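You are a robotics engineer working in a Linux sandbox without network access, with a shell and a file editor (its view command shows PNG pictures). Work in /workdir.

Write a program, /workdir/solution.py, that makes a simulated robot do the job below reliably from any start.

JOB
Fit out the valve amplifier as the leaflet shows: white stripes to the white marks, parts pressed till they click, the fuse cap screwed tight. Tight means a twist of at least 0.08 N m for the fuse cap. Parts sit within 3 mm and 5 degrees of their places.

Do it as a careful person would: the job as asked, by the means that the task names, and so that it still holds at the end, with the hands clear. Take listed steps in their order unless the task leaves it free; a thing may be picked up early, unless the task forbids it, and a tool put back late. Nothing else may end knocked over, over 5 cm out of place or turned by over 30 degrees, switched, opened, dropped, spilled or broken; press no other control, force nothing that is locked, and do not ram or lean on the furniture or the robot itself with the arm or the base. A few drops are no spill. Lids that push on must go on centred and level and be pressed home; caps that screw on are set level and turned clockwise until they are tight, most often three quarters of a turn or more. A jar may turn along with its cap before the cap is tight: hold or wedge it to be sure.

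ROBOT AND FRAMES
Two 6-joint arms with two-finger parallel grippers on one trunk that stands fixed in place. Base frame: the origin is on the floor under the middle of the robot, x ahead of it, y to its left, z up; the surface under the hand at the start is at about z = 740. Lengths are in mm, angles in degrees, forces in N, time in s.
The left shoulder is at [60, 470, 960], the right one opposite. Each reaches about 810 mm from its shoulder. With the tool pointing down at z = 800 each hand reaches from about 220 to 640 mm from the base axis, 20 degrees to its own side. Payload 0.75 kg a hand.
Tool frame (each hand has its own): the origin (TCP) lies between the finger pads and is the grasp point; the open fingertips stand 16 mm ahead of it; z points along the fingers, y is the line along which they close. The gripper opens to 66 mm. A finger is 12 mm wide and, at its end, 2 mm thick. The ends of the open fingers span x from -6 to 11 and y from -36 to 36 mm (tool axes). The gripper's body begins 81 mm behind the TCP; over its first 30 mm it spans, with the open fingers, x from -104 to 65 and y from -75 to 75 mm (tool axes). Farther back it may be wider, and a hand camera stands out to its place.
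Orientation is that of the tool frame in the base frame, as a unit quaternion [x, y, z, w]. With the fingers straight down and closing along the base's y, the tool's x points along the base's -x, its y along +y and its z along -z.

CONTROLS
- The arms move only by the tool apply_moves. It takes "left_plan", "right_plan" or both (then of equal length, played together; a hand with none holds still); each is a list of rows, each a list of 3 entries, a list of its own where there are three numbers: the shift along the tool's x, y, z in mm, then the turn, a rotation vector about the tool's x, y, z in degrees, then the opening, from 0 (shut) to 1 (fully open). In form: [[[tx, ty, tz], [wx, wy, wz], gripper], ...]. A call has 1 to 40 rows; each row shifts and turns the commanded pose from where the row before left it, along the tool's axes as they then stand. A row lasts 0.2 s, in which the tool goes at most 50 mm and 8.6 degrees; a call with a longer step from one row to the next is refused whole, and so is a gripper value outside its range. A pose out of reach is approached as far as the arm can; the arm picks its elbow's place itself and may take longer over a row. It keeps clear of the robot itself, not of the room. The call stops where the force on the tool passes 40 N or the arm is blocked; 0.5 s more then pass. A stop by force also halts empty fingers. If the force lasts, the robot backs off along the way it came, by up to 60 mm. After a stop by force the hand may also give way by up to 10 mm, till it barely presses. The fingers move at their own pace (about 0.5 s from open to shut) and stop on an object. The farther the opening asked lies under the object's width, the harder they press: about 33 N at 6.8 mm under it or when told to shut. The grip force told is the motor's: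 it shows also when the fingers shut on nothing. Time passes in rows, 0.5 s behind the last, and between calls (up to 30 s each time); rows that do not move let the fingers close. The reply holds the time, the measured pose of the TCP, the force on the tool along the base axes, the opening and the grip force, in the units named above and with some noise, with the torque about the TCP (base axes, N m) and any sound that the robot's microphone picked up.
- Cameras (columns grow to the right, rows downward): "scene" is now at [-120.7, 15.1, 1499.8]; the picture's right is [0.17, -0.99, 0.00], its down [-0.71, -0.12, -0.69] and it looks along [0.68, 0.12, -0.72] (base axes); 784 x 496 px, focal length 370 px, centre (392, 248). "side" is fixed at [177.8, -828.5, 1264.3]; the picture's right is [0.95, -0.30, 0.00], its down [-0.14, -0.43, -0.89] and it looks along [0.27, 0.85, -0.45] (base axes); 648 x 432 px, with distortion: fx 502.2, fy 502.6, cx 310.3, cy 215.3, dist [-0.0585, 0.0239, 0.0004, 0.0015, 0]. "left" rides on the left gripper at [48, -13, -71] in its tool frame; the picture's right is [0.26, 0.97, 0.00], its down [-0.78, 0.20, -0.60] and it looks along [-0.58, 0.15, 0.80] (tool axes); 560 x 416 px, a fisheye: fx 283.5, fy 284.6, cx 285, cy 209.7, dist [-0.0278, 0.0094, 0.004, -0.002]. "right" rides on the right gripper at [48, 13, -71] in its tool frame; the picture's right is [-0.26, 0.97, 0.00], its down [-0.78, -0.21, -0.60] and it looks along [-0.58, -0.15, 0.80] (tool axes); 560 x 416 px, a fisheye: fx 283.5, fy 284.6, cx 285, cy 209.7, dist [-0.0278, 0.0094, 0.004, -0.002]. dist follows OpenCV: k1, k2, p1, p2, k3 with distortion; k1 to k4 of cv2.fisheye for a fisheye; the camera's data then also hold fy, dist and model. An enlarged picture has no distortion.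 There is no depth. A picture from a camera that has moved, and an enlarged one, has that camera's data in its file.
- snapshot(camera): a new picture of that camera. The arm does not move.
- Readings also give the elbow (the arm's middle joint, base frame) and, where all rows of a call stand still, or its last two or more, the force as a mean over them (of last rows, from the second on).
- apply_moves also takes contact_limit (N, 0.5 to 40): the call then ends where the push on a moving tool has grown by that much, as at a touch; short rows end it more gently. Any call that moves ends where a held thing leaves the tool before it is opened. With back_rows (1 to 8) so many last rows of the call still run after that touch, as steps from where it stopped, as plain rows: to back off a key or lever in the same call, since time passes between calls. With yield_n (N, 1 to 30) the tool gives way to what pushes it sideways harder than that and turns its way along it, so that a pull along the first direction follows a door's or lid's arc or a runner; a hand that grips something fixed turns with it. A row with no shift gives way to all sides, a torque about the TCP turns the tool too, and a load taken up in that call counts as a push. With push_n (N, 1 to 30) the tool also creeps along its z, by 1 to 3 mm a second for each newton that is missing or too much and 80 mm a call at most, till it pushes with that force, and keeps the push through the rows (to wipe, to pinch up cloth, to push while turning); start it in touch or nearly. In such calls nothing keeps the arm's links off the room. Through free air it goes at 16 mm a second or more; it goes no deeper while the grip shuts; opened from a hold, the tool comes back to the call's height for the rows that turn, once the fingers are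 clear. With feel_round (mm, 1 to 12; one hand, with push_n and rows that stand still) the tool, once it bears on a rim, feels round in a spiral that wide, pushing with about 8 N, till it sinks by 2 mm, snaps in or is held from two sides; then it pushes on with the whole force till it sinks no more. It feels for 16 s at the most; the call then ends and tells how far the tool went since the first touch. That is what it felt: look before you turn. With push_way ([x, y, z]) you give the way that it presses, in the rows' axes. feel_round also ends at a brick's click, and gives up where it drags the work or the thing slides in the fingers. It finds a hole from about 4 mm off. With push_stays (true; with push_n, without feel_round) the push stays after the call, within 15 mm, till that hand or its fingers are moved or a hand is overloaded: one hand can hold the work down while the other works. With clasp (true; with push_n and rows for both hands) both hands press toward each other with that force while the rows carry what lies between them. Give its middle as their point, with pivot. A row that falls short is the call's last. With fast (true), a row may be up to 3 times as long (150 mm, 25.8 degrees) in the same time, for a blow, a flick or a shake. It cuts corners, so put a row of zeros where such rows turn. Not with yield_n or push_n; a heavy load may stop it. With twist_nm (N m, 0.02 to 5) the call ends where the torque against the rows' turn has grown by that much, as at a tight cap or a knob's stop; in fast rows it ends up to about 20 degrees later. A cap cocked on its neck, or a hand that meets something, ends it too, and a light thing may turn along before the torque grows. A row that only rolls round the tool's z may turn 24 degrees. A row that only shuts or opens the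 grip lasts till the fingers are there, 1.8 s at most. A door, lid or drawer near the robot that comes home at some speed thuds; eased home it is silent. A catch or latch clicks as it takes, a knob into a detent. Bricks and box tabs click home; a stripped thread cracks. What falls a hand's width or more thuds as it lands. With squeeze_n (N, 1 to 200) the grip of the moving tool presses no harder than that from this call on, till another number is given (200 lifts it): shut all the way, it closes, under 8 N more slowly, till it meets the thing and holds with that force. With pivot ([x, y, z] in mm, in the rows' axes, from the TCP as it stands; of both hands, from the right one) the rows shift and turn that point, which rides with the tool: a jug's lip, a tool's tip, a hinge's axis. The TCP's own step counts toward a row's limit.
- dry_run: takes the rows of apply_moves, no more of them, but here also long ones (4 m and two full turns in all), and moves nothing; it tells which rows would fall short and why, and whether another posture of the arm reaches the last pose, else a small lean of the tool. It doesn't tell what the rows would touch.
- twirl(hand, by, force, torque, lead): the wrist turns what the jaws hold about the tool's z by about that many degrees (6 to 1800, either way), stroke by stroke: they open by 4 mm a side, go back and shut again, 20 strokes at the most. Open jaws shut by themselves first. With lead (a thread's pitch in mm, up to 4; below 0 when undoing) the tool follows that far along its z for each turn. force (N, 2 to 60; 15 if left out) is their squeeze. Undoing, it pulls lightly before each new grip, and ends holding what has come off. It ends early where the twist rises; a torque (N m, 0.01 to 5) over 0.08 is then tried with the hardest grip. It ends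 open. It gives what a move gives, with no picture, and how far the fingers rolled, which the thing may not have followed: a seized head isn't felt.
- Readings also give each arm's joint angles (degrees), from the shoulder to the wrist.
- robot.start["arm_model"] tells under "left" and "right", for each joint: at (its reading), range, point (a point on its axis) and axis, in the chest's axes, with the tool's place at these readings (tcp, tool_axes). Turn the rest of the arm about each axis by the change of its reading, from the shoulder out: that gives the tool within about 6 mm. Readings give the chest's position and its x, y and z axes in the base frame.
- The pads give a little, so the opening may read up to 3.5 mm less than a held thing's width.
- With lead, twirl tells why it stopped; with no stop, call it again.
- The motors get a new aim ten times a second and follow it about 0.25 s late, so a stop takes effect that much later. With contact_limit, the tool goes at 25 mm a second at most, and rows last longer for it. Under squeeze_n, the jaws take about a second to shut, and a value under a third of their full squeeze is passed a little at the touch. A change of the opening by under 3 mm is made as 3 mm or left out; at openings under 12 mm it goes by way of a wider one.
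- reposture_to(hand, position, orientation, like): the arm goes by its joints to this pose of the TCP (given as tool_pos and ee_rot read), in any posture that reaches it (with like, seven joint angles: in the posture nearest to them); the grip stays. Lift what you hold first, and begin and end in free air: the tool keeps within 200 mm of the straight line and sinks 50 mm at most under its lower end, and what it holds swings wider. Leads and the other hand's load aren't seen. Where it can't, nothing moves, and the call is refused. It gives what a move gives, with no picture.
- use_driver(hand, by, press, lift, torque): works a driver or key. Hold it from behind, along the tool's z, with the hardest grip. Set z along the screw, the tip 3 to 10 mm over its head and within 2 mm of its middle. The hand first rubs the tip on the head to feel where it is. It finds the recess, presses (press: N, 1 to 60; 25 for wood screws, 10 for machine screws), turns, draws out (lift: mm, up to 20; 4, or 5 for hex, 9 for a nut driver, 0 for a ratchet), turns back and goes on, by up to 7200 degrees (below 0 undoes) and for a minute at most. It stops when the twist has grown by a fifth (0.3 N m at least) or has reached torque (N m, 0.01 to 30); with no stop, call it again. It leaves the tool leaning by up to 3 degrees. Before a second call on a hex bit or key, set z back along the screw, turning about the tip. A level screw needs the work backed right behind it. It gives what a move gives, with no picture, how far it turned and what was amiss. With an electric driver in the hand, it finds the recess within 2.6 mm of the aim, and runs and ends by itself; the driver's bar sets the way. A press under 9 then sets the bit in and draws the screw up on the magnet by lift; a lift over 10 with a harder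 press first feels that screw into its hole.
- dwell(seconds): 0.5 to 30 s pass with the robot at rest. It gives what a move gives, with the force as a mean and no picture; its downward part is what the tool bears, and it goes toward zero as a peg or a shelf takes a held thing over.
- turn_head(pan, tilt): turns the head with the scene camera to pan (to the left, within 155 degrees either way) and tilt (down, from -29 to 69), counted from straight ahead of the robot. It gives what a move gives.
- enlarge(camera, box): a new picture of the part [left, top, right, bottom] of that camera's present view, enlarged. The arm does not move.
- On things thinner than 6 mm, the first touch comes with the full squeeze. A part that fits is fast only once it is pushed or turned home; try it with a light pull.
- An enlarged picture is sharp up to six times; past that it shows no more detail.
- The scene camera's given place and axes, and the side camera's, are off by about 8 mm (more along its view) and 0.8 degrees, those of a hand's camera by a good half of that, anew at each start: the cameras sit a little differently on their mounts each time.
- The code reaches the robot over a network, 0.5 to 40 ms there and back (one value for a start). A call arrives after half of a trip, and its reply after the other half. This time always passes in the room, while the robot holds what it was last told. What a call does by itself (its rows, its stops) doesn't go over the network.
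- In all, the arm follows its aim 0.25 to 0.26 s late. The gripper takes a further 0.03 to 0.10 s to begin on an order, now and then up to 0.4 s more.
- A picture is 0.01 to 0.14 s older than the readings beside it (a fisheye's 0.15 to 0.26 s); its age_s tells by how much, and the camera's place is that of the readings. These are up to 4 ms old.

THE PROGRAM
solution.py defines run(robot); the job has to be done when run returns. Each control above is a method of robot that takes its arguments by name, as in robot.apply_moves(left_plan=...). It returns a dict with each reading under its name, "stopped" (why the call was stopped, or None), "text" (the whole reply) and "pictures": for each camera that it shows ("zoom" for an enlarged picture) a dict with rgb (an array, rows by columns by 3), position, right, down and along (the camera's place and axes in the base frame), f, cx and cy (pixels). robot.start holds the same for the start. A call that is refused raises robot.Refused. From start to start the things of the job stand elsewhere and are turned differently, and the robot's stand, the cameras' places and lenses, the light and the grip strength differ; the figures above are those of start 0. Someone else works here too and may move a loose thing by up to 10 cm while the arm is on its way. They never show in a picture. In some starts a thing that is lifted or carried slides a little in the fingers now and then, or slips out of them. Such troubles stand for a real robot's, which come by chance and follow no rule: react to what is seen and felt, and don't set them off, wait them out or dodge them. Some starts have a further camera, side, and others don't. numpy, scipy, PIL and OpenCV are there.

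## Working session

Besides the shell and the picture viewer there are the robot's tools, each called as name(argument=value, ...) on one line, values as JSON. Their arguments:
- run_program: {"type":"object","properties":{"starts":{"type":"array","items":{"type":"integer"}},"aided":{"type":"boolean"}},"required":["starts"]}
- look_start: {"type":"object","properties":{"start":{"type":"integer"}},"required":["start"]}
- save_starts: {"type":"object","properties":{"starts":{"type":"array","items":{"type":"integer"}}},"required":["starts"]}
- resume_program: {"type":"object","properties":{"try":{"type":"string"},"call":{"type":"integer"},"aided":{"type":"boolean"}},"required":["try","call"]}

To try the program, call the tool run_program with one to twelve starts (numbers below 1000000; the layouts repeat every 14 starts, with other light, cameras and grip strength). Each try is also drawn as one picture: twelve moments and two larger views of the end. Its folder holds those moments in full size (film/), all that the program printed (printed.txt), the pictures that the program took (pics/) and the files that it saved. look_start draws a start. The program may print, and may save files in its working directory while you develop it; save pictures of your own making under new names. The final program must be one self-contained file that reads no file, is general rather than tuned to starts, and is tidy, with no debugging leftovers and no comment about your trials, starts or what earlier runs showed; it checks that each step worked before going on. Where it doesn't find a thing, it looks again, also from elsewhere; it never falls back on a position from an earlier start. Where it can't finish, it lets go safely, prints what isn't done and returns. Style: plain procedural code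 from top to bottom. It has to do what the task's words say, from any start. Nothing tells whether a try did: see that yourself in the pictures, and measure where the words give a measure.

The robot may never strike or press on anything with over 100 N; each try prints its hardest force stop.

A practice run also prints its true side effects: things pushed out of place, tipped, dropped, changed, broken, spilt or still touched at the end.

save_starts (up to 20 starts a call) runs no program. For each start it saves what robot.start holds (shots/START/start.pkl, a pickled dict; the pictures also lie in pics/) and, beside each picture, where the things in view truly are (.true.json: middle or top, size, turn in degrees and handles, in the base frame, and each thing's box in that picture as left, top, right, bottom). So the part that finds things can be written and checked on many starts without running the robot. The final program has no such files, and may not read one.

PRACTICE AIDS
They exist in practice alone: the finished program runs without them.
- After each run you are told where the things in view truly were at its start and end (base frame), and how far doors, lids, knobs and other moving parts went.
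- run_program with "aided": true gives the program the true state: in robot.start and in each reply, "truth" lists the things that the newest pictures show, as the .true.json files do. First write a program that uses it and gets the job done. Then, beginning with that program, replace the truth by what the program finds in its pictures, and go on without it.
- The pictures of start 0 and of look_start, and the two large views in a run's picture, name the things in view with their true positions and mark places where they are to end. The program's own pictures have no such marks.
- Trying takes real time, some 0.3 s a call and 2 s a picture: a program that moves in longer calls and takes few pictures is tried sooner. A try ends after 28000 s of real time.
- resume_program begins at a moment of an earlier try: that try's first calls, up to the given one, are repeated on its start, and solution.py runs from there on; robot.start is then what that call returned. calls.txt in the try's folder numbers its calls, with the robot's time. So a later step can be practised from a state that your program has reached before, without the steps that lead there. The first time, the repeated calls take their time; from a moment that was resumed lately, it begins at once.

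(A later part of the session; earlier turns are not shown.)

View /workdir/view/a.png

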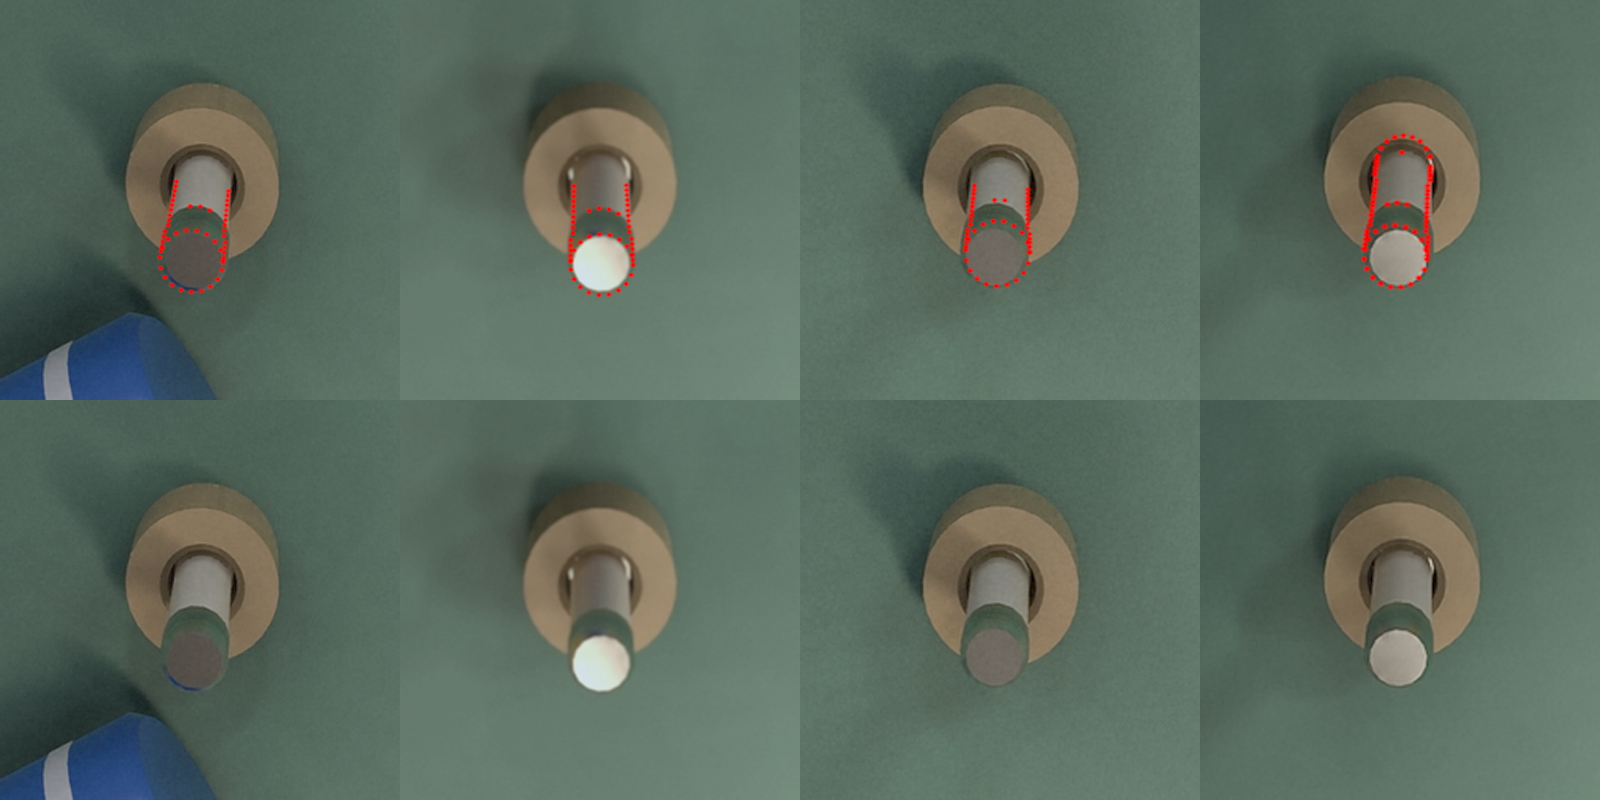

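```bash
cd /workdir; wc -l src/*.py dev/*.py; cat src/10_geo.py src/15_arm.py src/20_fit.py
```

```text
   186 src/10_geo.py
    78 src/15_arm.py
   221 src/20_fit.py
    61 src/30_models.py
   135 src/32_parts.py
    33 src/35_hand.py
   150 src/40_move.py
    99 src/45_look.py
   225 src/50_find.py
   128 src/55_room.py
   266 src/60_plan.py
   148 src/65_start.py
   101 src/70_slide.py
   294 src/75_pick.py
   248 src/80_fit.py
    98 src/90_run.py
     7 dev/all.py
    63 dev/dv.py
    27 dev/e1.py
    21 dev/e2.py
    24 dev/e3.py
    33 dev/e4.py
    18 dev/e5.py
    22 dev/e6.py
    23 dev/e7.py
    39 dev/kin.py
    35 dev/lib0.py
    66 dev/mock.py
    13 dev/mont.py
    53 dev/mv0.py
    48 dev/mv1.py
    36 dev/off.py
     8 dev/sub.py
    13 dev/sum.py
    25 dev/sv.py
    60 dev/tr.py
   110 dev/wrap.py
    68 dev/x0.py
    46 dev/x1.py
    14 dev/y1.py
    20 dev/y2.py
     9 dev/y3.py
    20 dev/z1.py
  3392 total
"""Fit out the valve amplifier with two arms, as its leaflet shows."""
import itertools

import cv2
import numpy as np
from scipy.linalg import expm
from scipy.ndimage import gaussian_filter1d, maximum_filter1d
from scipy.optimize import least_squares
from scipy.spatial import ConvexHull
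from scipy.spatial.transform import Rotation

# ---------------------------------------------------------------------------------------------
# Poses (4 x 4 matrices; millimetres and degrees) and convex solids
# ---------------------------------------------------------------------------------------------
X, Y, Z = np.eye(3)
norm, inv = np.linalg.norm, np.linalg.inv


class Record:
    """A bundle of named values."""

    def __init__(self, **values):
        vars(self).update(values)


def unit(v):
    v = np.asarray(v, float)
    return v / np.maximum(norm(v, axis=-1, keepdims=True), 1e-9)


def wrap(a):
    return (a + 180) % 360 - 180


def sin(a):
    return np.sin(np.radians(a))


def cos(a):
    return np.cos(np.radians(a))


def atan2(y, x):
    return np.degrees(np.arctan2(y, x))


def acos(value):
    return np.degrees(np.arccos(np.clip(value, -1, 1)))


def angle(a, b):
    return acos(unit(a) @ unit(b))


def shift(x=0., y=0., z=0.):
    return np.array([[1., 0, 0, x], [0, 1, 0, y], [0, 0, 1, z], [0, 0, 0, 1]])


def rx(a):
    c, s = cos(a), sin(a)
    return np.array([[1, 0, 0, 0], [0, c, -s, 0], [0, s, c, 0], [0, 0, 0, 1.]])


def ry(a):
    c, s = cos(a), sin(a)
    return np.array([[c, 0, s, 0], [0, 1, 0, 0], [-s, 0, c, 0], [0, 0, 0, 1.]])


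def rz(a):
    c, s = cos(a), sin(a)
    return np.array([[c, -s, 0, 0], [s, c, 0, 0], [0, 0, 1, 0], [0, 0, 0, 1.]])


def frame(position, axes=np.eye(3)):
    T = np.eye(4)
    T[:3, :3], T[:3, 3] = axes, position
    return T


def along(position, z, x_hint):
    """The pose with this z axis whose x axis is nearest to the hint."""
    y = unit(np.cross(z, x_hint))
    return frame(position, np.column_stack([np.cross(y, unit(z)), y, unit(z)]))


def carry(T, points):
    """The points moved by T, or by each of an array of poses."""
    if T.ndim > 2:
        return points @ np.swapaxes(T[..., :3, :3], -1, -2) + T[..., None, :3, 3]
    return np.asarray(points, float) @ T[:3, :3].T + T[:3, 3]


def turn_of(T):
    return np.degrees(Rotation.from_matrix(T[:3, :3]).as_rotvec())


def turned(rotation_vector, position=(0, 0, 0)):
    return frame(position, Rotation.from_rotvec(np.radians(rotation_vector)).as_matrix())


def heading(v):
    return atan2(v[1], v[0])


def between(A, B, share):
    T = A @ turned(turn_of(inv(A) @ B) * share)
    T[:3, 3] = A[:3, 3] + share * (B[:3, 3] - A[:3, 3])
    return T


def screw(twist):
    v, w = twist[:3], twist[3:]
    return expm(np.array([[0, -w[2], w[1], v[0]], [w[2], 0, -w[0], v[1]], [-w[1], w[0], 0, v[2]], [0, 0, 0, 0]]))


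def freedom(T, slide, swing):
    """Twists (rows) that shift along and turn about the axes of T by so much each."""
    rows = [np.r_[T[:3, i] * s, 0, 0, 0] for i, s in enumerate(slide) if s]
    spins = [T[:3, i] * np.radians(s) for i, s in enumerate(swing) if s]
    return np.array(rows + [np.r_[np.cross(T[:3, 3], w), w] for w in spins]).reshape(-1, 6)


def ring_points(radius, z, count=16, centre=(0, 0)):
    a = np.arange(count) * 360 / count
    return np.column_stack([centre[0] + radius * cos(a), centre[1] + radius * sin(a), np.full(count, float(z))])


def hull(points):
    """A convex solid: its corners and its faces' planes (rows n, d with n . x + d <= 0 inside)."""
    points = np.asarray(points, float)
    planes = np.unique(np.round(ConvexHull(points).equations, 5), axis=0)
    middle = (points.min(0) + points.max(0)) / 2
    return Record(points=points, planes=planes, middle=middle, reach=norm(points - middle, axis=1).max())


def block(xs, ys, zs):
    return hull(list(itertools.product(xs, ys, zs)))


def drum(radius, z0, z1, centre=(0, 0), top_radius=None):
    return hull(np.vstack([ring_points(radius, z0, 16, centre), ring_points(top_radius or radius, z1, 16, centre)]))


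def placed(T, solids):
    back = inv(T)
    return [Record(points=carry(T, s.points), planes=s.planes @ back, middle=carry(T, s.middle), reach=s.reach)
            for s in solids]


def depth_outside(solid, points):
    return (points @ solid.planes[:, :3].T + solid.planes[:, 3]).max(-1)


def gap(points, solids):
    """No more than the distance from the solids to the nearest of the points (of each set of them)."""
    return np.min([depth_outside(solid, points).min(-1) for solid in solids], 0)


def skin(solid, step):
    """Points all over a solid's surface, about a step apart."""
    low, high = solid.points.min(0), solid.points.max(0)
    grid = np.array(list(itertools.product(*[np.linspace(a, b, int((b - a) / step) + 2) for a, b in zip(low, high)])))
    depth = depth_outside(solid, grid)
    return np.vstack([solid.points, grid[(depth < 0.1) & (depth > -0.6 * step)]])


def hidden(points, eye, solids, grow=-0.4):
    """Which of the points the solids (grown by so much) hide from the eye."""
    covered = np.zeros(len(points), bool)
    if not len(points):
        return covered
    middle = points.mean(0)
    extent, way = norm(points - middle, axis=1).max(), eye - middle
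    for solid in solids:
        nearest = middle + way * np.clip((solid.middle - middle) @ way / (way @ way), 0, 1)
        if norm(solid.middle - nearest) > solid.reach + extent + 1:
            continue
        at_point = points @ solid.planes[:, :3].T + solid.planes[:, 3] - grow
        at_eye = solid.planes[:, :3] @ eye + solid.planes[:, 3] - grow
        slope = at_eye - at_point
        cross = -at_point / np.where(np.abs(slope) < 1e-9, 1e-9, slope)
        enter = np.where(slope < 0, cross, 0).max(1)
        leave = np.where(slope >= 0, cross, 1).min(1)
        covered |= np.maximum(enter, 0) < np.minimum(leave, 1)
    return covered


# ---------------------------------------------------------------------------------------------
# The arms: waist, shoulder, elbow, forearm roll, wrist pitch, wrist roll
# ---------------------------------------------------------------------------------------------
HANDS = ("left", "right")
OTHER = {"left": "right", "right": "left"}
SIDE = {"left": -1, "right": 1}
SHOULDER = {"left": np.array([60., 470, 960]), "right": np.array([60., -470, 960])}
UPPER_ARM, ELBOW_OFFSET, FOREARM, WRIST = 305.85, 11.23, 300., 199.7
LOWEST = np.array([-175., -104, 2, -175, 4, -175])
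HIGHEST = np.array([175., 70, 178, 175, 126, 175])
STIFFNESS = np.array([0.75, 4.6, 4.0, 0.17, 0.65, 0.18])     # N m a degree
OPENING = 66.
DOWN = ry(180)
arms = {hand: Record(offsets=np.zeros(7)) for hand in HANDS}


def links(hand, q):
    """The frames of the six joints (each turns about its z, y, y, x, y, x) and of the tool."""
    s = SIDE[hand]
    waist = shift(*SHOULDER[hand]) @ rz(s * q[0])
    upper = waist @ ry(q[1] + ELBOW_OFFSET)
    fore = upper @ shift(z=UPPER_ARM) @ ry(q[2] - ELBOW_OFFSET - 90)
    rolled = fore @ shift(FOREARM) @ rx(s * q[3])
    pitched = rolled @ ry(q[4])
    last = pitched @ rx(s * q[5])
    return [waist, upper, fore, rolled, pitched, last, last @ shift(WRIST) @ ry(90)]


def forward(hand, q):
    return links(hand, q)[-1]


def posture(hand, T, slack=4.):
    """The joint angles that reach T (or each of an array of poses); NaN where they would come
    within the slack (millimetres, degrees) of the arm's limits."""
    wrist = T[..., :3, 3] - WRIST * T[..., :3, 2] - SHOULDER[hand]
    far, waist = norm(wrist, axis=-1), atan2(wrist[..., 1], wrist[..., 0])
    bend = acos((far ** 2 - UPPER_ARM ** 2 - FOREARM ** 2) / (2 * UPPER_ARM * FOREARM))
    rise = 90 - acos(wrist[..., 2] / far) + atan2(FOREARM * sin(bend), UPPER_ARM + FOREARM * cos(bend))
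    ahead = np.stack([cos(waist) * cos(bend - rise), sin(waist) * cos(bend - rise), -sin(bend - rise)], -1)
    left = np.stack([-sin(waist), cos(waist), 0 * waist], -1)
    M = np.stack([ahead, left, np.cross(ahead, left)], -2) @ T[..., :3, :3]
    q = np.stack([SIDE[hand] * waist, 90 - rise - ELBOW_OFFSET, bend + ELBOW_OFFSET,
                  SIDE[hand] * atan2(M[..., 1, 2], -M[..., 2, 2]), acos(M[..., 0, 2]),
                  SIDE[hand] * atan2(M[..., 0, 1], -M[..., 0, 0])], -1)
    motors, margins = q - arms[hand].offsets[:6], slack * np.array([1, 0.3, 1, 1, 1, 1])
    good = (far < UPPER_ARM + FOREARM - slack) & ((motors > LOWEST + margins) & (motors < HIGHEST - margins)).all(-1)
    return np.where(good[..., None], q, np.nan)


def strain(q):
    """How awkward a posture is: 0 when easy, infinite when out of reach."""
    beyond = (np.maximum(q - [90, 60, 150, 100, 108, 150], 0) / [30, 10, 10, 40, 10, 15]
              + np.maximum([-90, -70, 46, -100, 30, -150] - q, 0) / [30, 10, 16, 40, 12, 15])
    return np.nan_to_num((beyond ** 2).sum(-1), nan=np.inf)


def jacobian(hand, q, point=(0, 0, 0)):
    """Rows, one a joint: how a point of the tool moves (metres a radian) and how the tool turns."""
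    frames = links(hand, q)
    axes = np.array([F[:3, i] for F, i in zip(frames, (2, 1, 1, 0, 1, 0))])
    axes[[0, 3, 5]] *= SIDE[hand]
    levers = carry(frames[-1], point) - np.array([F[:3, 3] for F in frames[:6]])
    return np.hstack([np.cross(axes, levers) / 1000, axes])


def shoulder_load(hand, q):
    """The torque (N m) of the arm's weight about the shoulder."""
    frames = links(hand, q)
    return sum(weight * carry(inv(frames[0]), frames[i][:3, 3])[0] for i, weight in ((2, 7.9), (4, 7.5), (6, 3))) / 1000


def lead(hand, q, way):
    """How far the motors' aims have to be ahead for the joints to move in these ways (+1, -1)."""
    load = shoulder_load(hand, q)
    sag = jacobian(hand, q, (-17, 0, -100))[:, 2] * [0, 0, 1.25, 5, 2, 16] - [0, 0.16 * load, 0, 0, 0, 0]
    return sag + way * np.array([0.13, 0.17 + 0.085 * load, 0.35, 0.16, 0.17, 0.13])

# ---------------------------------------------------------------------------------------------
# Fitting outline models to pictures
# An outline is an array of rows: point (3), tangent (3), a vector towards the brighter side (3;
# zero where either side may be brighter) and a weight.
# ---------------------------------------------------------------------------------------------
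def view_of(picture, camera):
    """A picture without distortion, made ready for fitting; camera is its pose."""
    rgb = cv2.GaussianBlur(np.asarray(picture["rgb"], np.float32), (0, 0), 0.9)
    light = np.log(rgb + 20)
    slopes = [cv2.Sobel(light, cv2.CV_32F, dx, 1 - dx, scale=1 / 8) for dx in (1, 0)]
    grain = np.percentile(np.abs(slopes[0]), 40)
    return Record(raw=picture["rgb"], rgb=rgb, slopes=slopes, camera=camera, f=picture["f"], size=np.array(rgb.shape[1::-1]),
                  centre=np.array([picture["cx"], picture["cy"]]) - 0.5, faint=0.012 + 4 * grain,
                  maps={}, covers=[], free=np.ones(rgb.shape[:2], np.float32))


def project(view, points):
    q = carry(inv(view.camera), points)
    return view.f * q[..., :2] / np.maximum(q[..., 2:], 1) + view.centre


def sight(view, pixel):
    pixel = np.asarray(pixel, float)
    flat = (pixel - view.centre) / view.f
    return unit(np.concatenate([flat, np.ones(flat.shape[:-1] + (1,))], -1)) @ view.camera[:3, :3].T


def on_level(view, pixel, z):
    ray = sight(view, pixel)
    return view.camera[:3, 3] + ray * ((z - view.camera[2, 3]) / ray[..., 2:])


def inside(view, pixels, border=3):
    return ((pixels >= border) & (pixels < view.size - border)).all(-1)


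def sample(image, pixels):
    pixels = np.asarray(pixels, np.float32)
    grid = pixels.reshape(len(pixels), -1, 2)
    values = cv2.remap(image, grid, None, cv2.INTER_LINEAR, borderMode=cv2.BORDER_REPLICATE)
    return values.reshape(pixels.shape[:-1] + image.shape[2:])


def line_edge(a, b, bright=(0, 0, 0), weight=1., step=3.):
    a, b = np.asarray(a, float), np.asarray(b, float)
    count = max(1, round(norm(b - a) / step))
    rows = np.tile(np.r_[a, unit(b - a), bright, weight], (count, 1))
    rows[:, :3] += np.outer((np.arange(count) + 0.5) / count, b - a)
    return rows


def round_edge(centre, radius, outside=0, upward=0, weight=1., step=3.):
    """A level circle; outside and upward (1, 0 or -1) tell which side of it is brighter."""
    count = max(8, round(2 * np.pi * radius / step))
    out = ring_points(1, 0, count)
    return np.column_stack([centre + radius * out, np.cross(Z, out), outside * out + upward * Z,
                            np.full(count, weight)])


def flank_edges(eye, centre, low, high, outside=0, weight=1., step=3.):
    """The two outlines of an upright cone's flank between low and high, each (radius, z)."""
    (r0, z0), (r1, z1) = low, high
    to_eye = eye - [centre[0], centre[1], z0]
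    share = (r0 + to_eye[2] * (r1 - r0) / (z1 - z0)) / max(norm(to_eye[:2]), 1e-6)
    if abs(share) >= 0.98:
        return np.zeros((0, 10))
    rows = []
    for side in (-1, 1):
        a = heading(to_eye) + side * np.degrees(np.arccos(share))
        out = np.array([cos(a), sin(a), 0])
        rows.append(line_edge(np.r_[centre[:2], z0] + r0 * out, np.r_[centre[:2], z1] + r1 * out,
                              outside * out, weight, step))
    return np.vstack(rows)


def trace(view, outline, T, twists):
    """The outline's visible points in the picture, with their normals and how the twists move them."""
    eye = view.camera[:3, 3]
    rows = outline(carry(inv(T), eye))
    points = carry(T, rows[:, :3])
    pixels = project(view, points)
    seen = inside(view, pixels) & ((points - eye) @ view.camera[:3, 2] > 15)
    seen[seen] = ~hidden(points[seen], eye, view.covers, 0.8)
    if view.free is not None and len(rows):
        seen &= sample(view.free, pixels) > 0.5
    rows, points, pixels = rows[seen], points[seen], pixels[seen]
    tangent = project(view, points + 0.1 * rows[:, 3:6] @ T[:3, :3].T) - pixels
    normal = unit(tangent) @ [[0, 1], [-1, 0]]
    side = ((project(view, points + 0.1 * rows[:, 6:9] @ T[:3, :3].T) - pixels) * normal).sum(1)
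    signed = np.abs(side) > 1e-3
    normal[signed & (side < 0)] *= -1
    moved = points + 0.01 * (twists[:, None, :3] + np.cross(twists[:, None, 3:], points))
    flow = (project(view, moved) - pixels) / 0.01
    squeezed = norm(tangent, axis=1) * norm(points - eye, axis=1) / (0.1 * view.f)
    return Record(pixels=pixels, normal=normal, signed=signed, flow=flow, rows=rows,
                  weight=rows[:, 9] * np.clip(squeezed, 0.1, 1))


def edge_strength(view, across, lengthwise, signed):
    """0 to 1: how clearly the colour steps across an edge, given the slopes across and along it."""
    step = np.where(signed, 1.4 * across @ np.float32([0.25, 0.55, 0.2]), norm(across, axis=-1) / 1.6)
    step = np.maximum(step - 0.6 * norm(lengthwise, axis=-1), 0)
    return step, step ** 2 / (step ** 2 + view.faint ** 2)


def edge_maps(view, cell):
    """Edge strength in cells of so many pixels, for 12 signed and 6 unsigned directions."""
    if cell not in view.maps:
        if "fine" not in view.maps:
            gx, gy = view.slopes
            luminance = np.float32([0.25, 0.55, 0.2]) * 1.4
            view.maps["fine"] = fine = [None] * 18
            for k in range(6):
                c, s = np.float32(cos(30 * k)), np.float32(sin(30 * k))
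                across, lengthwise = gx * c + gy * s, gy * c - gx * s
                spoil = 0.45 * np.sqrt(cv2.transform(lengthwise ** 2, np.ones((1, 3))))
                step = cv2.transform(across, luminance[None])
                colour = np.sqrt(cv2.transform(across ** 2, np.ones((1, 3)))) / 1.6
                for index, value in ((k, step), (k + 6, -step), (k + 12, colour)):
                    value = np.maximum(value - spoil, 0) ** 2
                    fine[index] = value / (value + np.float32(view.faint ** 2))
        maps = []
        for fine in view.maps["fine"]:
            near = cv2.dilate(cv2.blur(fine, (2, 2)), np.ones((cell + 1, cell + 1), np.uint8))
            near = cv2.blur(near, (cell + 1, cell + 1))[cell // 2::cell, cell // 2::cell]
            maps.append(np.pad(near - 0.6 * cv2.blur(near, (9, 9)), 1))
        view.maps[cell] = np.array(maps)
    return view.maps[cell]


def edge_layers(traced):
    direction = np.round(atan2(traced.normal[:, 1], traced.normal[:, 0]) / 30).astype(int)
    return np.where(traced.signed, direction % 12, 12 + direction % 6)


def rough_scores(view, traced, offsets, cell):
    """How well the traced outline lies on edges for each row of offsets (amounts of its twists)."""
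    maps = edge_maps(view, cell)
    pixels = traced.pixels + np.tensordot(offsets, traced.flow, 1)
    cells = np.clip((pixels / cell + 1).astype(int), 0, np.array(maps.shape[:0:-1]) - 1)
    return maps[edge_layers(traced), cells[..., 1], cells[..., 0]] @ traced.weight


def rough_guesses(views, outline, T, twists, count):
    """The likeliest poses on a grid over the twists' range, as amounts of the twists."""
    traces = [trace(view, outline, T, twists) for view in views]
    flow = np.concatenate([t.flow.reshape(len(twists), -1) for t in traces], 1)
    if flow.shape[1] < 20:
        return [np.zeros(len(twists))]
    modes, spans, _ = np.linalg.svd(flow / np.sqrt(flow.shape[1] / 2), full_matrices=False)
    for cell in (3, 4, 6, 8, 12, 16, 24):
        steps = np.floor(2.6 * spans / cell + 0.3).astype(int)
        if np.prod(2. * steps + 1) < 20000:
            break
    grid = np.array(list(itertools.product(*[np.arange(-n, n + 1) for n in steps])))
    offsets = grid * cell / np.maximum(spans, 1e-6) @ modes.T
    near = norm(offsets, axis=1) < 3.2
    grid, offsets = grid[near], offsets[near]
    total = sum(t.weight.sum() for t in traces)
    score = sum(rough_scores(v, t, offsets, cell) for v, t in zip(views, traces)) / total
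    score -= 0.004 * (offsets ** 2).sum(1)
    guesses = []
    for _ in range(count):
        best = score.argmax()
        if score[best] > -9:
            guesses.append((offsets[best], cell))
        score[np.abs(grid - grid[best]).max(1) <= 1] = -10
    return guesses


def edge_candidates(view, traced, reach):
    """For each point, the offsets along its normal of the four clearest edges, and their strengths."""
    n = traced.normal[:, None, None]
    t = n @ [[0, 1], [-1, 0]]
    offsets = np.arange(-reach - 1, reach + 2.)
    pixels = traced.pixels[:, None, None] + offsets[:, None, None] * n + np.array([-1.5, 0, 1.5])[:, None] * t
    gx, gy = (sample(slope, pixels).mean(2) for slope in view.slopes)
    step, strength = edge_strength(view, gx * n[..., 0] + gy * n[..., 1], gx * t[..., 0] + gy * t[..., 1],
                                   traced.signed[:, None])
    left, middle, right = step[:, :-2], step[:, 1:-1], step[:, 2:]
    peak = np.where((middle > left) & (middle >= right), strength[:, 1:-1], 0)
    exact = offsets[1:-1] + np.clip(0.5 * (right - left) / np.maximum(2 * middle - left - right, 1e-9), -0.5, 0.5)
    order = np.argsort(-peak * (1 - 0.3 * np.abs(exact) / reach), axis=1)[:, :4]
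    return np.take_along_axis(exact, order, 1), np.take_along_axis(peak, order, 1)


def settle(views, outline, T0, twists, amounts, blur, sharp):
    """Pull the outline onto the nearest edges, ever more narrowly."""
    found = Record(pose=screw(amounts @ twists) @ T0, score=0., support=0., amounts=amounts,
                   spread=np.eye(len(twists)))
    for width in [w for w in (8, 5, 3, 2) if sharp < w <= blur] + [sharp, sharp]:
        traces = [(v, trace(v, outline, found.pose, twists)) for v in views]
        traces = [(v, t) for v, t in traces if len(t.weight)]
        if sum(len(t.weight) for _, t in traces) < 8:
            return found
        candidates = [edge_candidates(v, t, int(2.5 * width + 2)) for v, t in traces]
        offset, strength = (np.vstack([c[i] for c in candidates]) for i in (0, 1))
        slope = np.vstack([np.einsum("kni,ni->nk", t.flow, t.normal) for _, t in traces])
        weight = np.concatenate([t.weight for _, t in traces])
        change = np.zeros(len(twists))
        for _ in range(4):
            belief = strength * np.exp(-0.5 * ((offset - (slope @ change)[:, None]) / width) ** 2)
            share = belief / (belief.sum(1, keepdims=True) + 0.15) * weight[:, None] / (3 * width ** 2)
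            information = (slope.T * share.sum(1)) @ slope + np.eye(len(twists))
            change = np.linalg.solve(information, slope.T @ (share * offset).sum(1) - found.amounts)
        amounts = found.amounts + change
        support = belief.max(1) @ weight
        found = Record(pose=screw(amounts @ twists) @ T0, score=support / weight.sum(), support=support,
                       amounts=amounts, spread=np.linalg.inv(information))
    return found


def fit(views, outline, T, twists, tries=3, sharp=1.2):
    """The pose near T, within the twists' range, at which the outline best matches the pictures."""
    starts = [(np.zeros(len(twists)), 3)]
    if tries:
        starts += [g for g in rough_guesses(views, outline, T, twists, tries) if isinstance(g, tuple)]
    results = [settle(views, outline, T, twists, amounts, max(cell, 3), sharp) for amounts, cell in starts]
    return max(results, key=lambda r: r.support * (1 - 0.006 * r.amounts @ r.amounts))
```

```bash
cd /workdir; cat src/30_models.py src/32_parts.py src/35_hand.py
```

```text
# ---------------------------------------------------------------------------------------------
# The chassis. Its frame: the middle of the red deck, x to the right and y to the back as the
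# leaflet shows it, z up.
# ---------------------------------------------------------------------------------------------
TABLE, MAT, LYING, DECK = 740., 748., 760., 788.
TABLE_GREY = 100.       # the table's brightness in a balanced picture
LARGE_PINS = np.array([(0, -6.5), (8, 0), (-8, 0), (0, 9.5)])
SMALL_PINS = 0.7 * LARGE_PINS
SOCKETS = [(-105, -18, 14, 12.7, SMALL_PINS), (105, -18, 14, 12.7, SMALL_PINS), (-40, -12, 17, 17, LARGE_PINS),
           (40, -12, 17, 17, LARGE_PINS), (-30, 60, 17, 17, LARGE_PINS)]     # x, y, radius, height, holes
CLAMPS = [(25, 62), (73, 62)]
SHAFTS = [(-75, -70), (0, -70), (75, -70)]
FUSE_HOLDER = (118, 62)
TRANSFORMER = (-105, 52)
LETTERS = [(-46.9, [-87.35, -5.6, 0.15, 4.5, 7.05, 12.45, 15.1, 58.2, 62.55, 69.75, 76.25, 83.5, 89.5],
            [(-87, -84), (-72, -70), (-66, -64), (-12, -9), (15, 19), (56, 66), (70, 79), (89, 94)],
            [(-87, -84), (-72, -70), (-66, -64), (-12, -9), (-6, -2), (15, 19), (70, 79), (83, 94)]),
           (41.7, [106.75, 112.5, 116.85, 125.8], [(106, 111), (125, 130)], [(113, 116), (125, 130)])]
CHASSIS_SOLIDS = ([block((-140, 140), (-98, 98), (-48, 0)), block((-130, -80), (22, 82), (0, 40)),
                   block((-123, -87), (30, 74), (40, 51)), drum(9, 0, 20, FUSE_HOLDER)]
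                  + [block((s * 140, s * 152), (-100, 100), (-48, 4)) for s in (-1, 1)]
                  + [drum(r, 0, h, (x, y)) for x, y, r, h, _ in SOCKETS]
                  + [drum(3.2, 0, 16, c) for c in SHAFTS] + [drum(19, 0, 12, c) for c in CLAMPS])


def deck_edges():
    rows = []
    for x, y, radius, height, holes in SOCKETS:
        rows.append(round_edge((x, y, height), radius, -1))
        rows += [round_edge((x + a, y + b, height), 1.6 + radius / 20, 1, weight=0.6) for a, b in holes[:3]]
    marks = [(x, y - 22, 1.3) for x, y, *_ in SOCKETS] + [(x, y - 22, 0.85) for x, y in SHAFTS]
    for x, y, half in marks:
        for s in (-1, 1):
            rows.append(line_edge((x + s * half, y - 3, 0), (x + s * half, y + 3, 0), -s * X, 1.5, 1.5))
            rows.append(line_edge((x - 0.4, y + s * 3.6, 0), (x + 0.4, y + s * 3.6, 0), -s * Y, 1.5, 0.4))
    for y, stems, tops, bottoms in LETTERS:
        rows += [line_edge((x + s * 0.72, y - 1.5, 0), (x + s * 0.72, y + 2.5, 0), -s * X, 0.5, 2)
                 for x in stems for s in (-1, 1)]
        rows += [line_edge((a, y + s * 3.35, 0), (b, y + s * 3.35, 0), -s * Y, 1, 2)
                 for s, spans in ((1, tops), (-1, bottoms)) for a, b in spans]
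    rows += [round_edge((x, y, 12), radius, weight=0.6) for x, y in CLAMPS for radius in (16.1, 18.9)]
    rows += [round_edge((x, y, 16), 2.2, weight=0.5) for x, y in SHAFTS]
    for s in (-1, 1):
        rows.append(line_edge((-138, s * 97.8, -0.2), (138, s * 97.8, -0.2), weight=0.5, step=5))
        rows.append(line_edge((s * 139.9, -95, 0), (s * 139.9, 95, 0), -s * X, 0.4, 5))
        rows.append(line_edge((-105 + s * 25.1, 24, 0), (-105 + s * 25.1, 80, 0), s * X, 0.7))
        rows.append(line_edge((-128, 52 + s * 30.1, 0), (-82, 52 + s * 30.1, 0), s * Y, 0.7))
    return np.vstack(rows)


DECK_EDGES = deck_edges()


def chassis_outline(eye):
    rows = [DECK_EDGES, round_edge((*FUSE_HOLDER, 20), 8.9, weight=0.6, step=2),
            round_edge((*FUSE_HOLDER, 0), 9.05, 1, step=2), flank_edges(eye, FUSE_HOLDER, (9, 1), (9, 19), 1, step=2)]
    rows += [flank_edges(eye, (x, y), (r, 3), (r, h), -1, 0.6) for x, y, r, h, _ in SOCKETS[2:]]
    rows = np.vstack(rows)
    return rows[~hidden(rows[:, :3], eye, CHASSIS_SOLIDS[:-2])]



# ---------------------------------------------------------------------------------------------
# The parts. A part's frame: the middle of its foot, z up its axis, its white stripe towards -y.
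# ---------------------------------------------------------------------------------------------
def end_edge(eye, radius, z, upward, outside, rim=1., crease=0., step=2.5):
    """The edge of a drum's upper (1) or lower (-1) end: where it is the outline, and where a crease."""
    rows = round_edge((0, 0, z), radius, step=step)
    near = (rows[:, :2] * (eye - rows[:, :3])[:, :2]).sum(1) > 0
    face_seen = (eye[2] - z) * upward > 0
    outline = near != face_seen
    rows[outline, 6:9] = outside * (Z * upward + (unit(rows[outline, :3] * [1, 1, 0]) if face_seen else 0))
    rows[:, 9] = np.where(outline, rim, crease * face_seen)
    return rows[rows[:, 9] > 0]


def drum_edges(eye, radius, z0, z1, outside=0, weight=1., creases=(0, 0), bevel=0.):
    return [flank_edges(eye, (0, 0), (radius, z0 + 1), (radius, z1 - 1), outside, weight, 2.5),
            end_edge(eye, radius - bevel, z0, -1, outside, weight, creases[0]),
            end_edge(eye, radius - bevel, z1, 1, outside, weight, creases[1])]


def band_edges(eye, radius, z0, z1, step=2.5):
    rows = np.vstack([round_edge((0, 0, z), radius, 0, upward, 1.5, step) for z, upward in ((z0, 1), (z1, -1))])
    return rows[(unit(rows[:, :2]) * unit(eye - rows[:, :3])[:, :2]).sum(1) > 0.25]


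def valve_outline(kind, eye):
    (radius, _), (_, neck), *glass = kind.profile
    rows = drum_edges(eye, radius, 0, neck, int(kind.colour == "dark"), 1.5, bevel=0.4)
    rows += [flank_edges(eye, (0, 0), a, b, 0, 0.8, 2.5) for a, b in zip(glass, glass[1:])]
    rows.append(end_edge(eye, *glass[-1], 1, 0, 0.5))
    rows += [round_edge((0, 0, z), kind.mica[0], weight=0.3, step=2.5) for z in kind.mica[1:]]
    return rows


def capacitor_outline(kind, eye):
    return drum_edges(eye, kind.radius, 0, kind.height, bevel=0.8) + [band_edges(eye, kind.radius, 8, 11)]


def screen_outline(kind, eye):
    return drum_edges(eye, kind.radius, 0, kind.height, creases=(1, 1))


def knob_outline(kind, eye):
    dark, rim = int(kind.colour == "dark"), kind.radius - 1
    rows = [flank_edges(eye, (0, 0), (kind.radius - 0.3, 1), (kind.radius, kind.height - 1.5), dark, 1, 2.5),
            end_edge(eye, kind.radius - 0.3, 0, -1, dark, 1, 0.7), end_edge(eye, rim, kind.height, 1, dark, 1, 0.7)]
    if eye[2] < 0:
        rows.append(round_edge((0, 0, 0), 9.6 if kind is CAP else 3.6, 1, step=1.5))
    if eye[2] > kind.height and kind is not CAP:
        z = kind.height + 0.4
        rows += [line_edge((1.1 * s, -1.8, z), (1.1 * s, -rim, z), -s * X, 1.5, 1) for s in (-1, 1)]
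        rows += [line_edge((-0.7, -r, z), (0.7, -r, z), s * Y, 1.5, 0.5) for r, s in ((1.8, -1), (rim, 1))]
    return rows


def fuse_outline(kind, eye):
    return [flank_edges(eye, (0, 0), (2.8, 7.5), (2.8, 24.5), -1, 1, 1.5), band_edges(eye, 3, 7, 25, 1),
            *[flank_edges(eye, (0, 0), (3, z), (3, z + 7), 0, 1, 1.5) for z in (0, 25)],
            end_edge(eye, 3, 32, 1, 0, 1, 1, 1), end_edge(eye, 3, 0, -1, 0, 1, 1, 1)]


def cover_outline(kind, eye):
    half, middle, rows = np.array([29, 35, kind.height / 2]), Z * kind.height / 2, []
    for axis, a, b in ((0, 1, 2), (1, 2, 0), (2, 0, 1)):
        for sa, sb in itertools.product((-1, 1), repeat=2):
            u, v, w = np.eye(3)[a] * sa, np.eye(3)[b] * sb, np.eye(3)[axis]
            corner = middle + half * (u + v)
            faces = [n for n in (u, v) if (eye - corner) @ n > 0]
            if faces:
                outward = faces[0] * (half @ np.abs(faces[0])) - half * (u + v)
                rows.append(line_edge(corner - w * (half - 2), corner + w * (half - 2),
                                      -outward * (len(faces) == 1), 1 if len(faces) == 1 else 0.4))
    return rows


def part_kind(name, profile, colour, edges, paint, pins=0, mica=None):
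    """profile: the radius at rising heights; paint: rows of colour, height from, height to, half width."""
    radius, height = max(r for r, _ in profile), profile[-1][1]
    kind = Record(name=name, profile=profile, colour=colour, paint=paint, pins=pins, mica=mica,
                  radius=radius, height=height)
    kind.outline = lambda eye: np.vstack(edges(kind, eye))
    kind.solids = [hull(np.vstack([ring_points(r, z, 12) for r, z in profile]))]
    kind.solids += [drum(0.72 * profile[0][0], -pins, 0)] if pins else []
    return kind


def drum_kind(name, radius, height, colour, edges, more_paint=()):
    return part_kind(name, [(radius, 0), (radius, height)], colour, edges,
                     [(colour, 3, height - 3, 0.7 * radius), *more_paint])


LARGE = part_kind("large valve", [(15, 0), (15, 22), (13.4, 23), (21, 62), (19.7, 72.5), (13.3, 84), (12.6, 93),
                                  (8, 98.5), (4, 100)], "dark", valve_outline,
                  [("dark", 3, 19, 10), ("glass", 38, 72, 4)], 14, (11, 33.3, 78.3))
BROWN = part_kind("brown-based valve", [(15, 0), (15, 22), (14.4, 23), (14.4, 69), (11.6, 76), (6, 79.5)], "rust",
                  valve_outline, [("rust", 3, 19, 10), ("glass", 37, 61, 4)], 14, (11, 34, 62.8))
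SMALL = part_kind("small valve", [(10.4, 0), (10.4, 16), (10.2, 17), (10.2, 47.5), (8.7, 53), (4, 56)], "dark",
                  valve_outline, [("dark", 2, 14, 7), ("glass", 29, 42, 3)], 10, (7.8, 27.5, 44))
CAPACITOR = drum_kind("capacitor", 15, 60, "blue", capacitor_outline)
SCREEN = drum_kind("screen", 18, 76, "grey", screen_outline, [("shaded", 12, 64, 9)])
GREY_KNOB = drum_kind("grey knob", 12.5, 18, "grey", knob_outline)
BLACK_KNOB = drum_kind("black knob", 17, 18, "dark", knob_outline)
CAP = drum_kind("fuse cap", 13, 25, "yellow", knob_outline)
FUSE = part_kind("fuse", [(3, 0), (3, 32)], "grey", fuse_outline, [("grey", 13, 23, 1)])
COVER = drum_kind("transformer cover", 29, 56, "dark", cover_outline)
COVER.solids = [block((-29, 29), (-35, 35), (0, 56))]
for _kind in (LARGE, BROWN, SMALL, CAPACITOR, SCREEN, GREY_KNOB, BLACK_KNOB, CAP, FUSE, COVER):
    _kind.points = np.vstack([skin(solid, 12) for solid in _kind.solids])
LONG, KNOBS = [LARGE, BROWN, SMALL, SCREEN, CAPACITOR], [BLACK_KNOB, GREY_KNOB]
STANCES = {COVER: ["standing"], **{kind: ["lying", "standing"] for kind in LONG + [FUSE]},
           **{kind: ["standing", "inverted", "lying"] for kind in KNOBS + [CAP]}}
SEARCH_ORDER = [COVER, CAPACITOR, CAP, BLACK_KNOB, BROWN, LARGE, SCREEN, SMALL, GREY_KNOB, FUSE]

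STANDS = [(90.5, y, 18.2, 12.6, 16) for y in (-80, 0, 80)] + [(-4.2, y, 13.2, 8.7, 12) for y in (-70, 70)]
FUSE_STAND = [(-4.2, 85, 8.2, 4.4, 10)]     # x, y, outer and inner radius, height
RIM = 4
TRAY_SOLIDS = [block((-160, 160), (-140, 140), (-8, 0))] + [
    solid for s in (-1, 1) for solid in (block((s * 154, s * 160), (-140, 140), (0, RIM)),
                                         block((-160, 160), (s * 134, s * 140), (0, RIM)))]


def stand_edges(x, y, outer, inner, height, step=3.):
    return np.vstack([round_edge((x, y, height), radius, outside, 0, 2, step) for radius, outside in ((outer, -1), (inner, 1))])


def tray_edges(stands):
    """In the frame of the middle of a tray's mat, with x along its longer sides."""
    rows = [stand_edges(*stand) for stand in stands]
    for s, (inset, brighter) in itertools.product((-1, 1), ((0, -1), (6, 1))):
        x, y = s * (160 - inset), s * (140 - inset)
        rows += [line_edge((x, -130, RIM), (x, 130, RIM), s * brighter * X, step=8),
                 line_edge((-150, y, RIM), (150, y, RIM), s * brighter * Y, step=8)]
    return np.vstack(rows)


# ---------------------------------------------------------------------------------------------
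# The hand, in the tool frame
# ---------------------------------------------------------------------------------------------
MOUNT = {"left": turned([-31.14, -23.95, 72.41], [48, -12.7, -71]),
         "right": turned([-25.69, -33.34, 100.74], [48, 12.7, -71])}
FINGER = np.array([(16.5, -1, 9, 0, 1.5), (0, -6.8, 12.5, 1.5, 7), (-26, -16, 18, 4, 17.5),
                   (-42, -22, 25, 4, 26), (-72, -26, 26, 3, 26)])           # z, x from, x to, y from, y to
PAD, TIP = np.array([3.5, 0, 8]), np.array([4, 0, 16.5])
PALM = {hand: [block((-24, 24), (-75, 75), (-96, -72)), block((-28, 25), (-21, 21), (-135, -96)),
               block((-108, -28), (-23, 23), (-138, -96)), drum(35, -200, -135),
               block((40, 66), (SIDE[hand] * 13 - 13, SIDE[hand] * 13 + 13), (-90, -64))] for hand in HANDS}
FINGER_SOLIDS = {s: [hull([(x, s * y, row[0]) for row in rows for x in row[1:3] for y in row[3:]])
                     for rows in (FINGER[:3], FINGER[2:])] for s in (-1, 1)}


def finger_solids(width):
    return [solid for s, solids in FINGER_SOLIDS.items() for solid in placed(shift(y=s * width / 2), solids)]


def finger_edges(width):
    """The fingers' outlines as the hand's own camera sees them."""
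    rows = []
    for s in (-1, 1):
        edges = [((9.45, 1.5, 14), (14.6, 11, -10), (0, 1, 1), 1)]
        if width > 18:
            edges += [((-1.9, 0.16, 14), (-15.85, 3.9, -26), (-1, -0.3, 0), 1),
                      ((-1, 0.25, 16.1), (7, -0.45, 17.2), (0, -1, 1), 2)]
        for a, b, bright, weight in edges:
            a, b = (np.array([a, b]) + [0, width / 2, 0]) * [1, s, 1]
            rows.append(line_edge(a, b, np.multiply(bright, [1, s, 1]), weight, 1.5))
    return np.vstack(rows)
```

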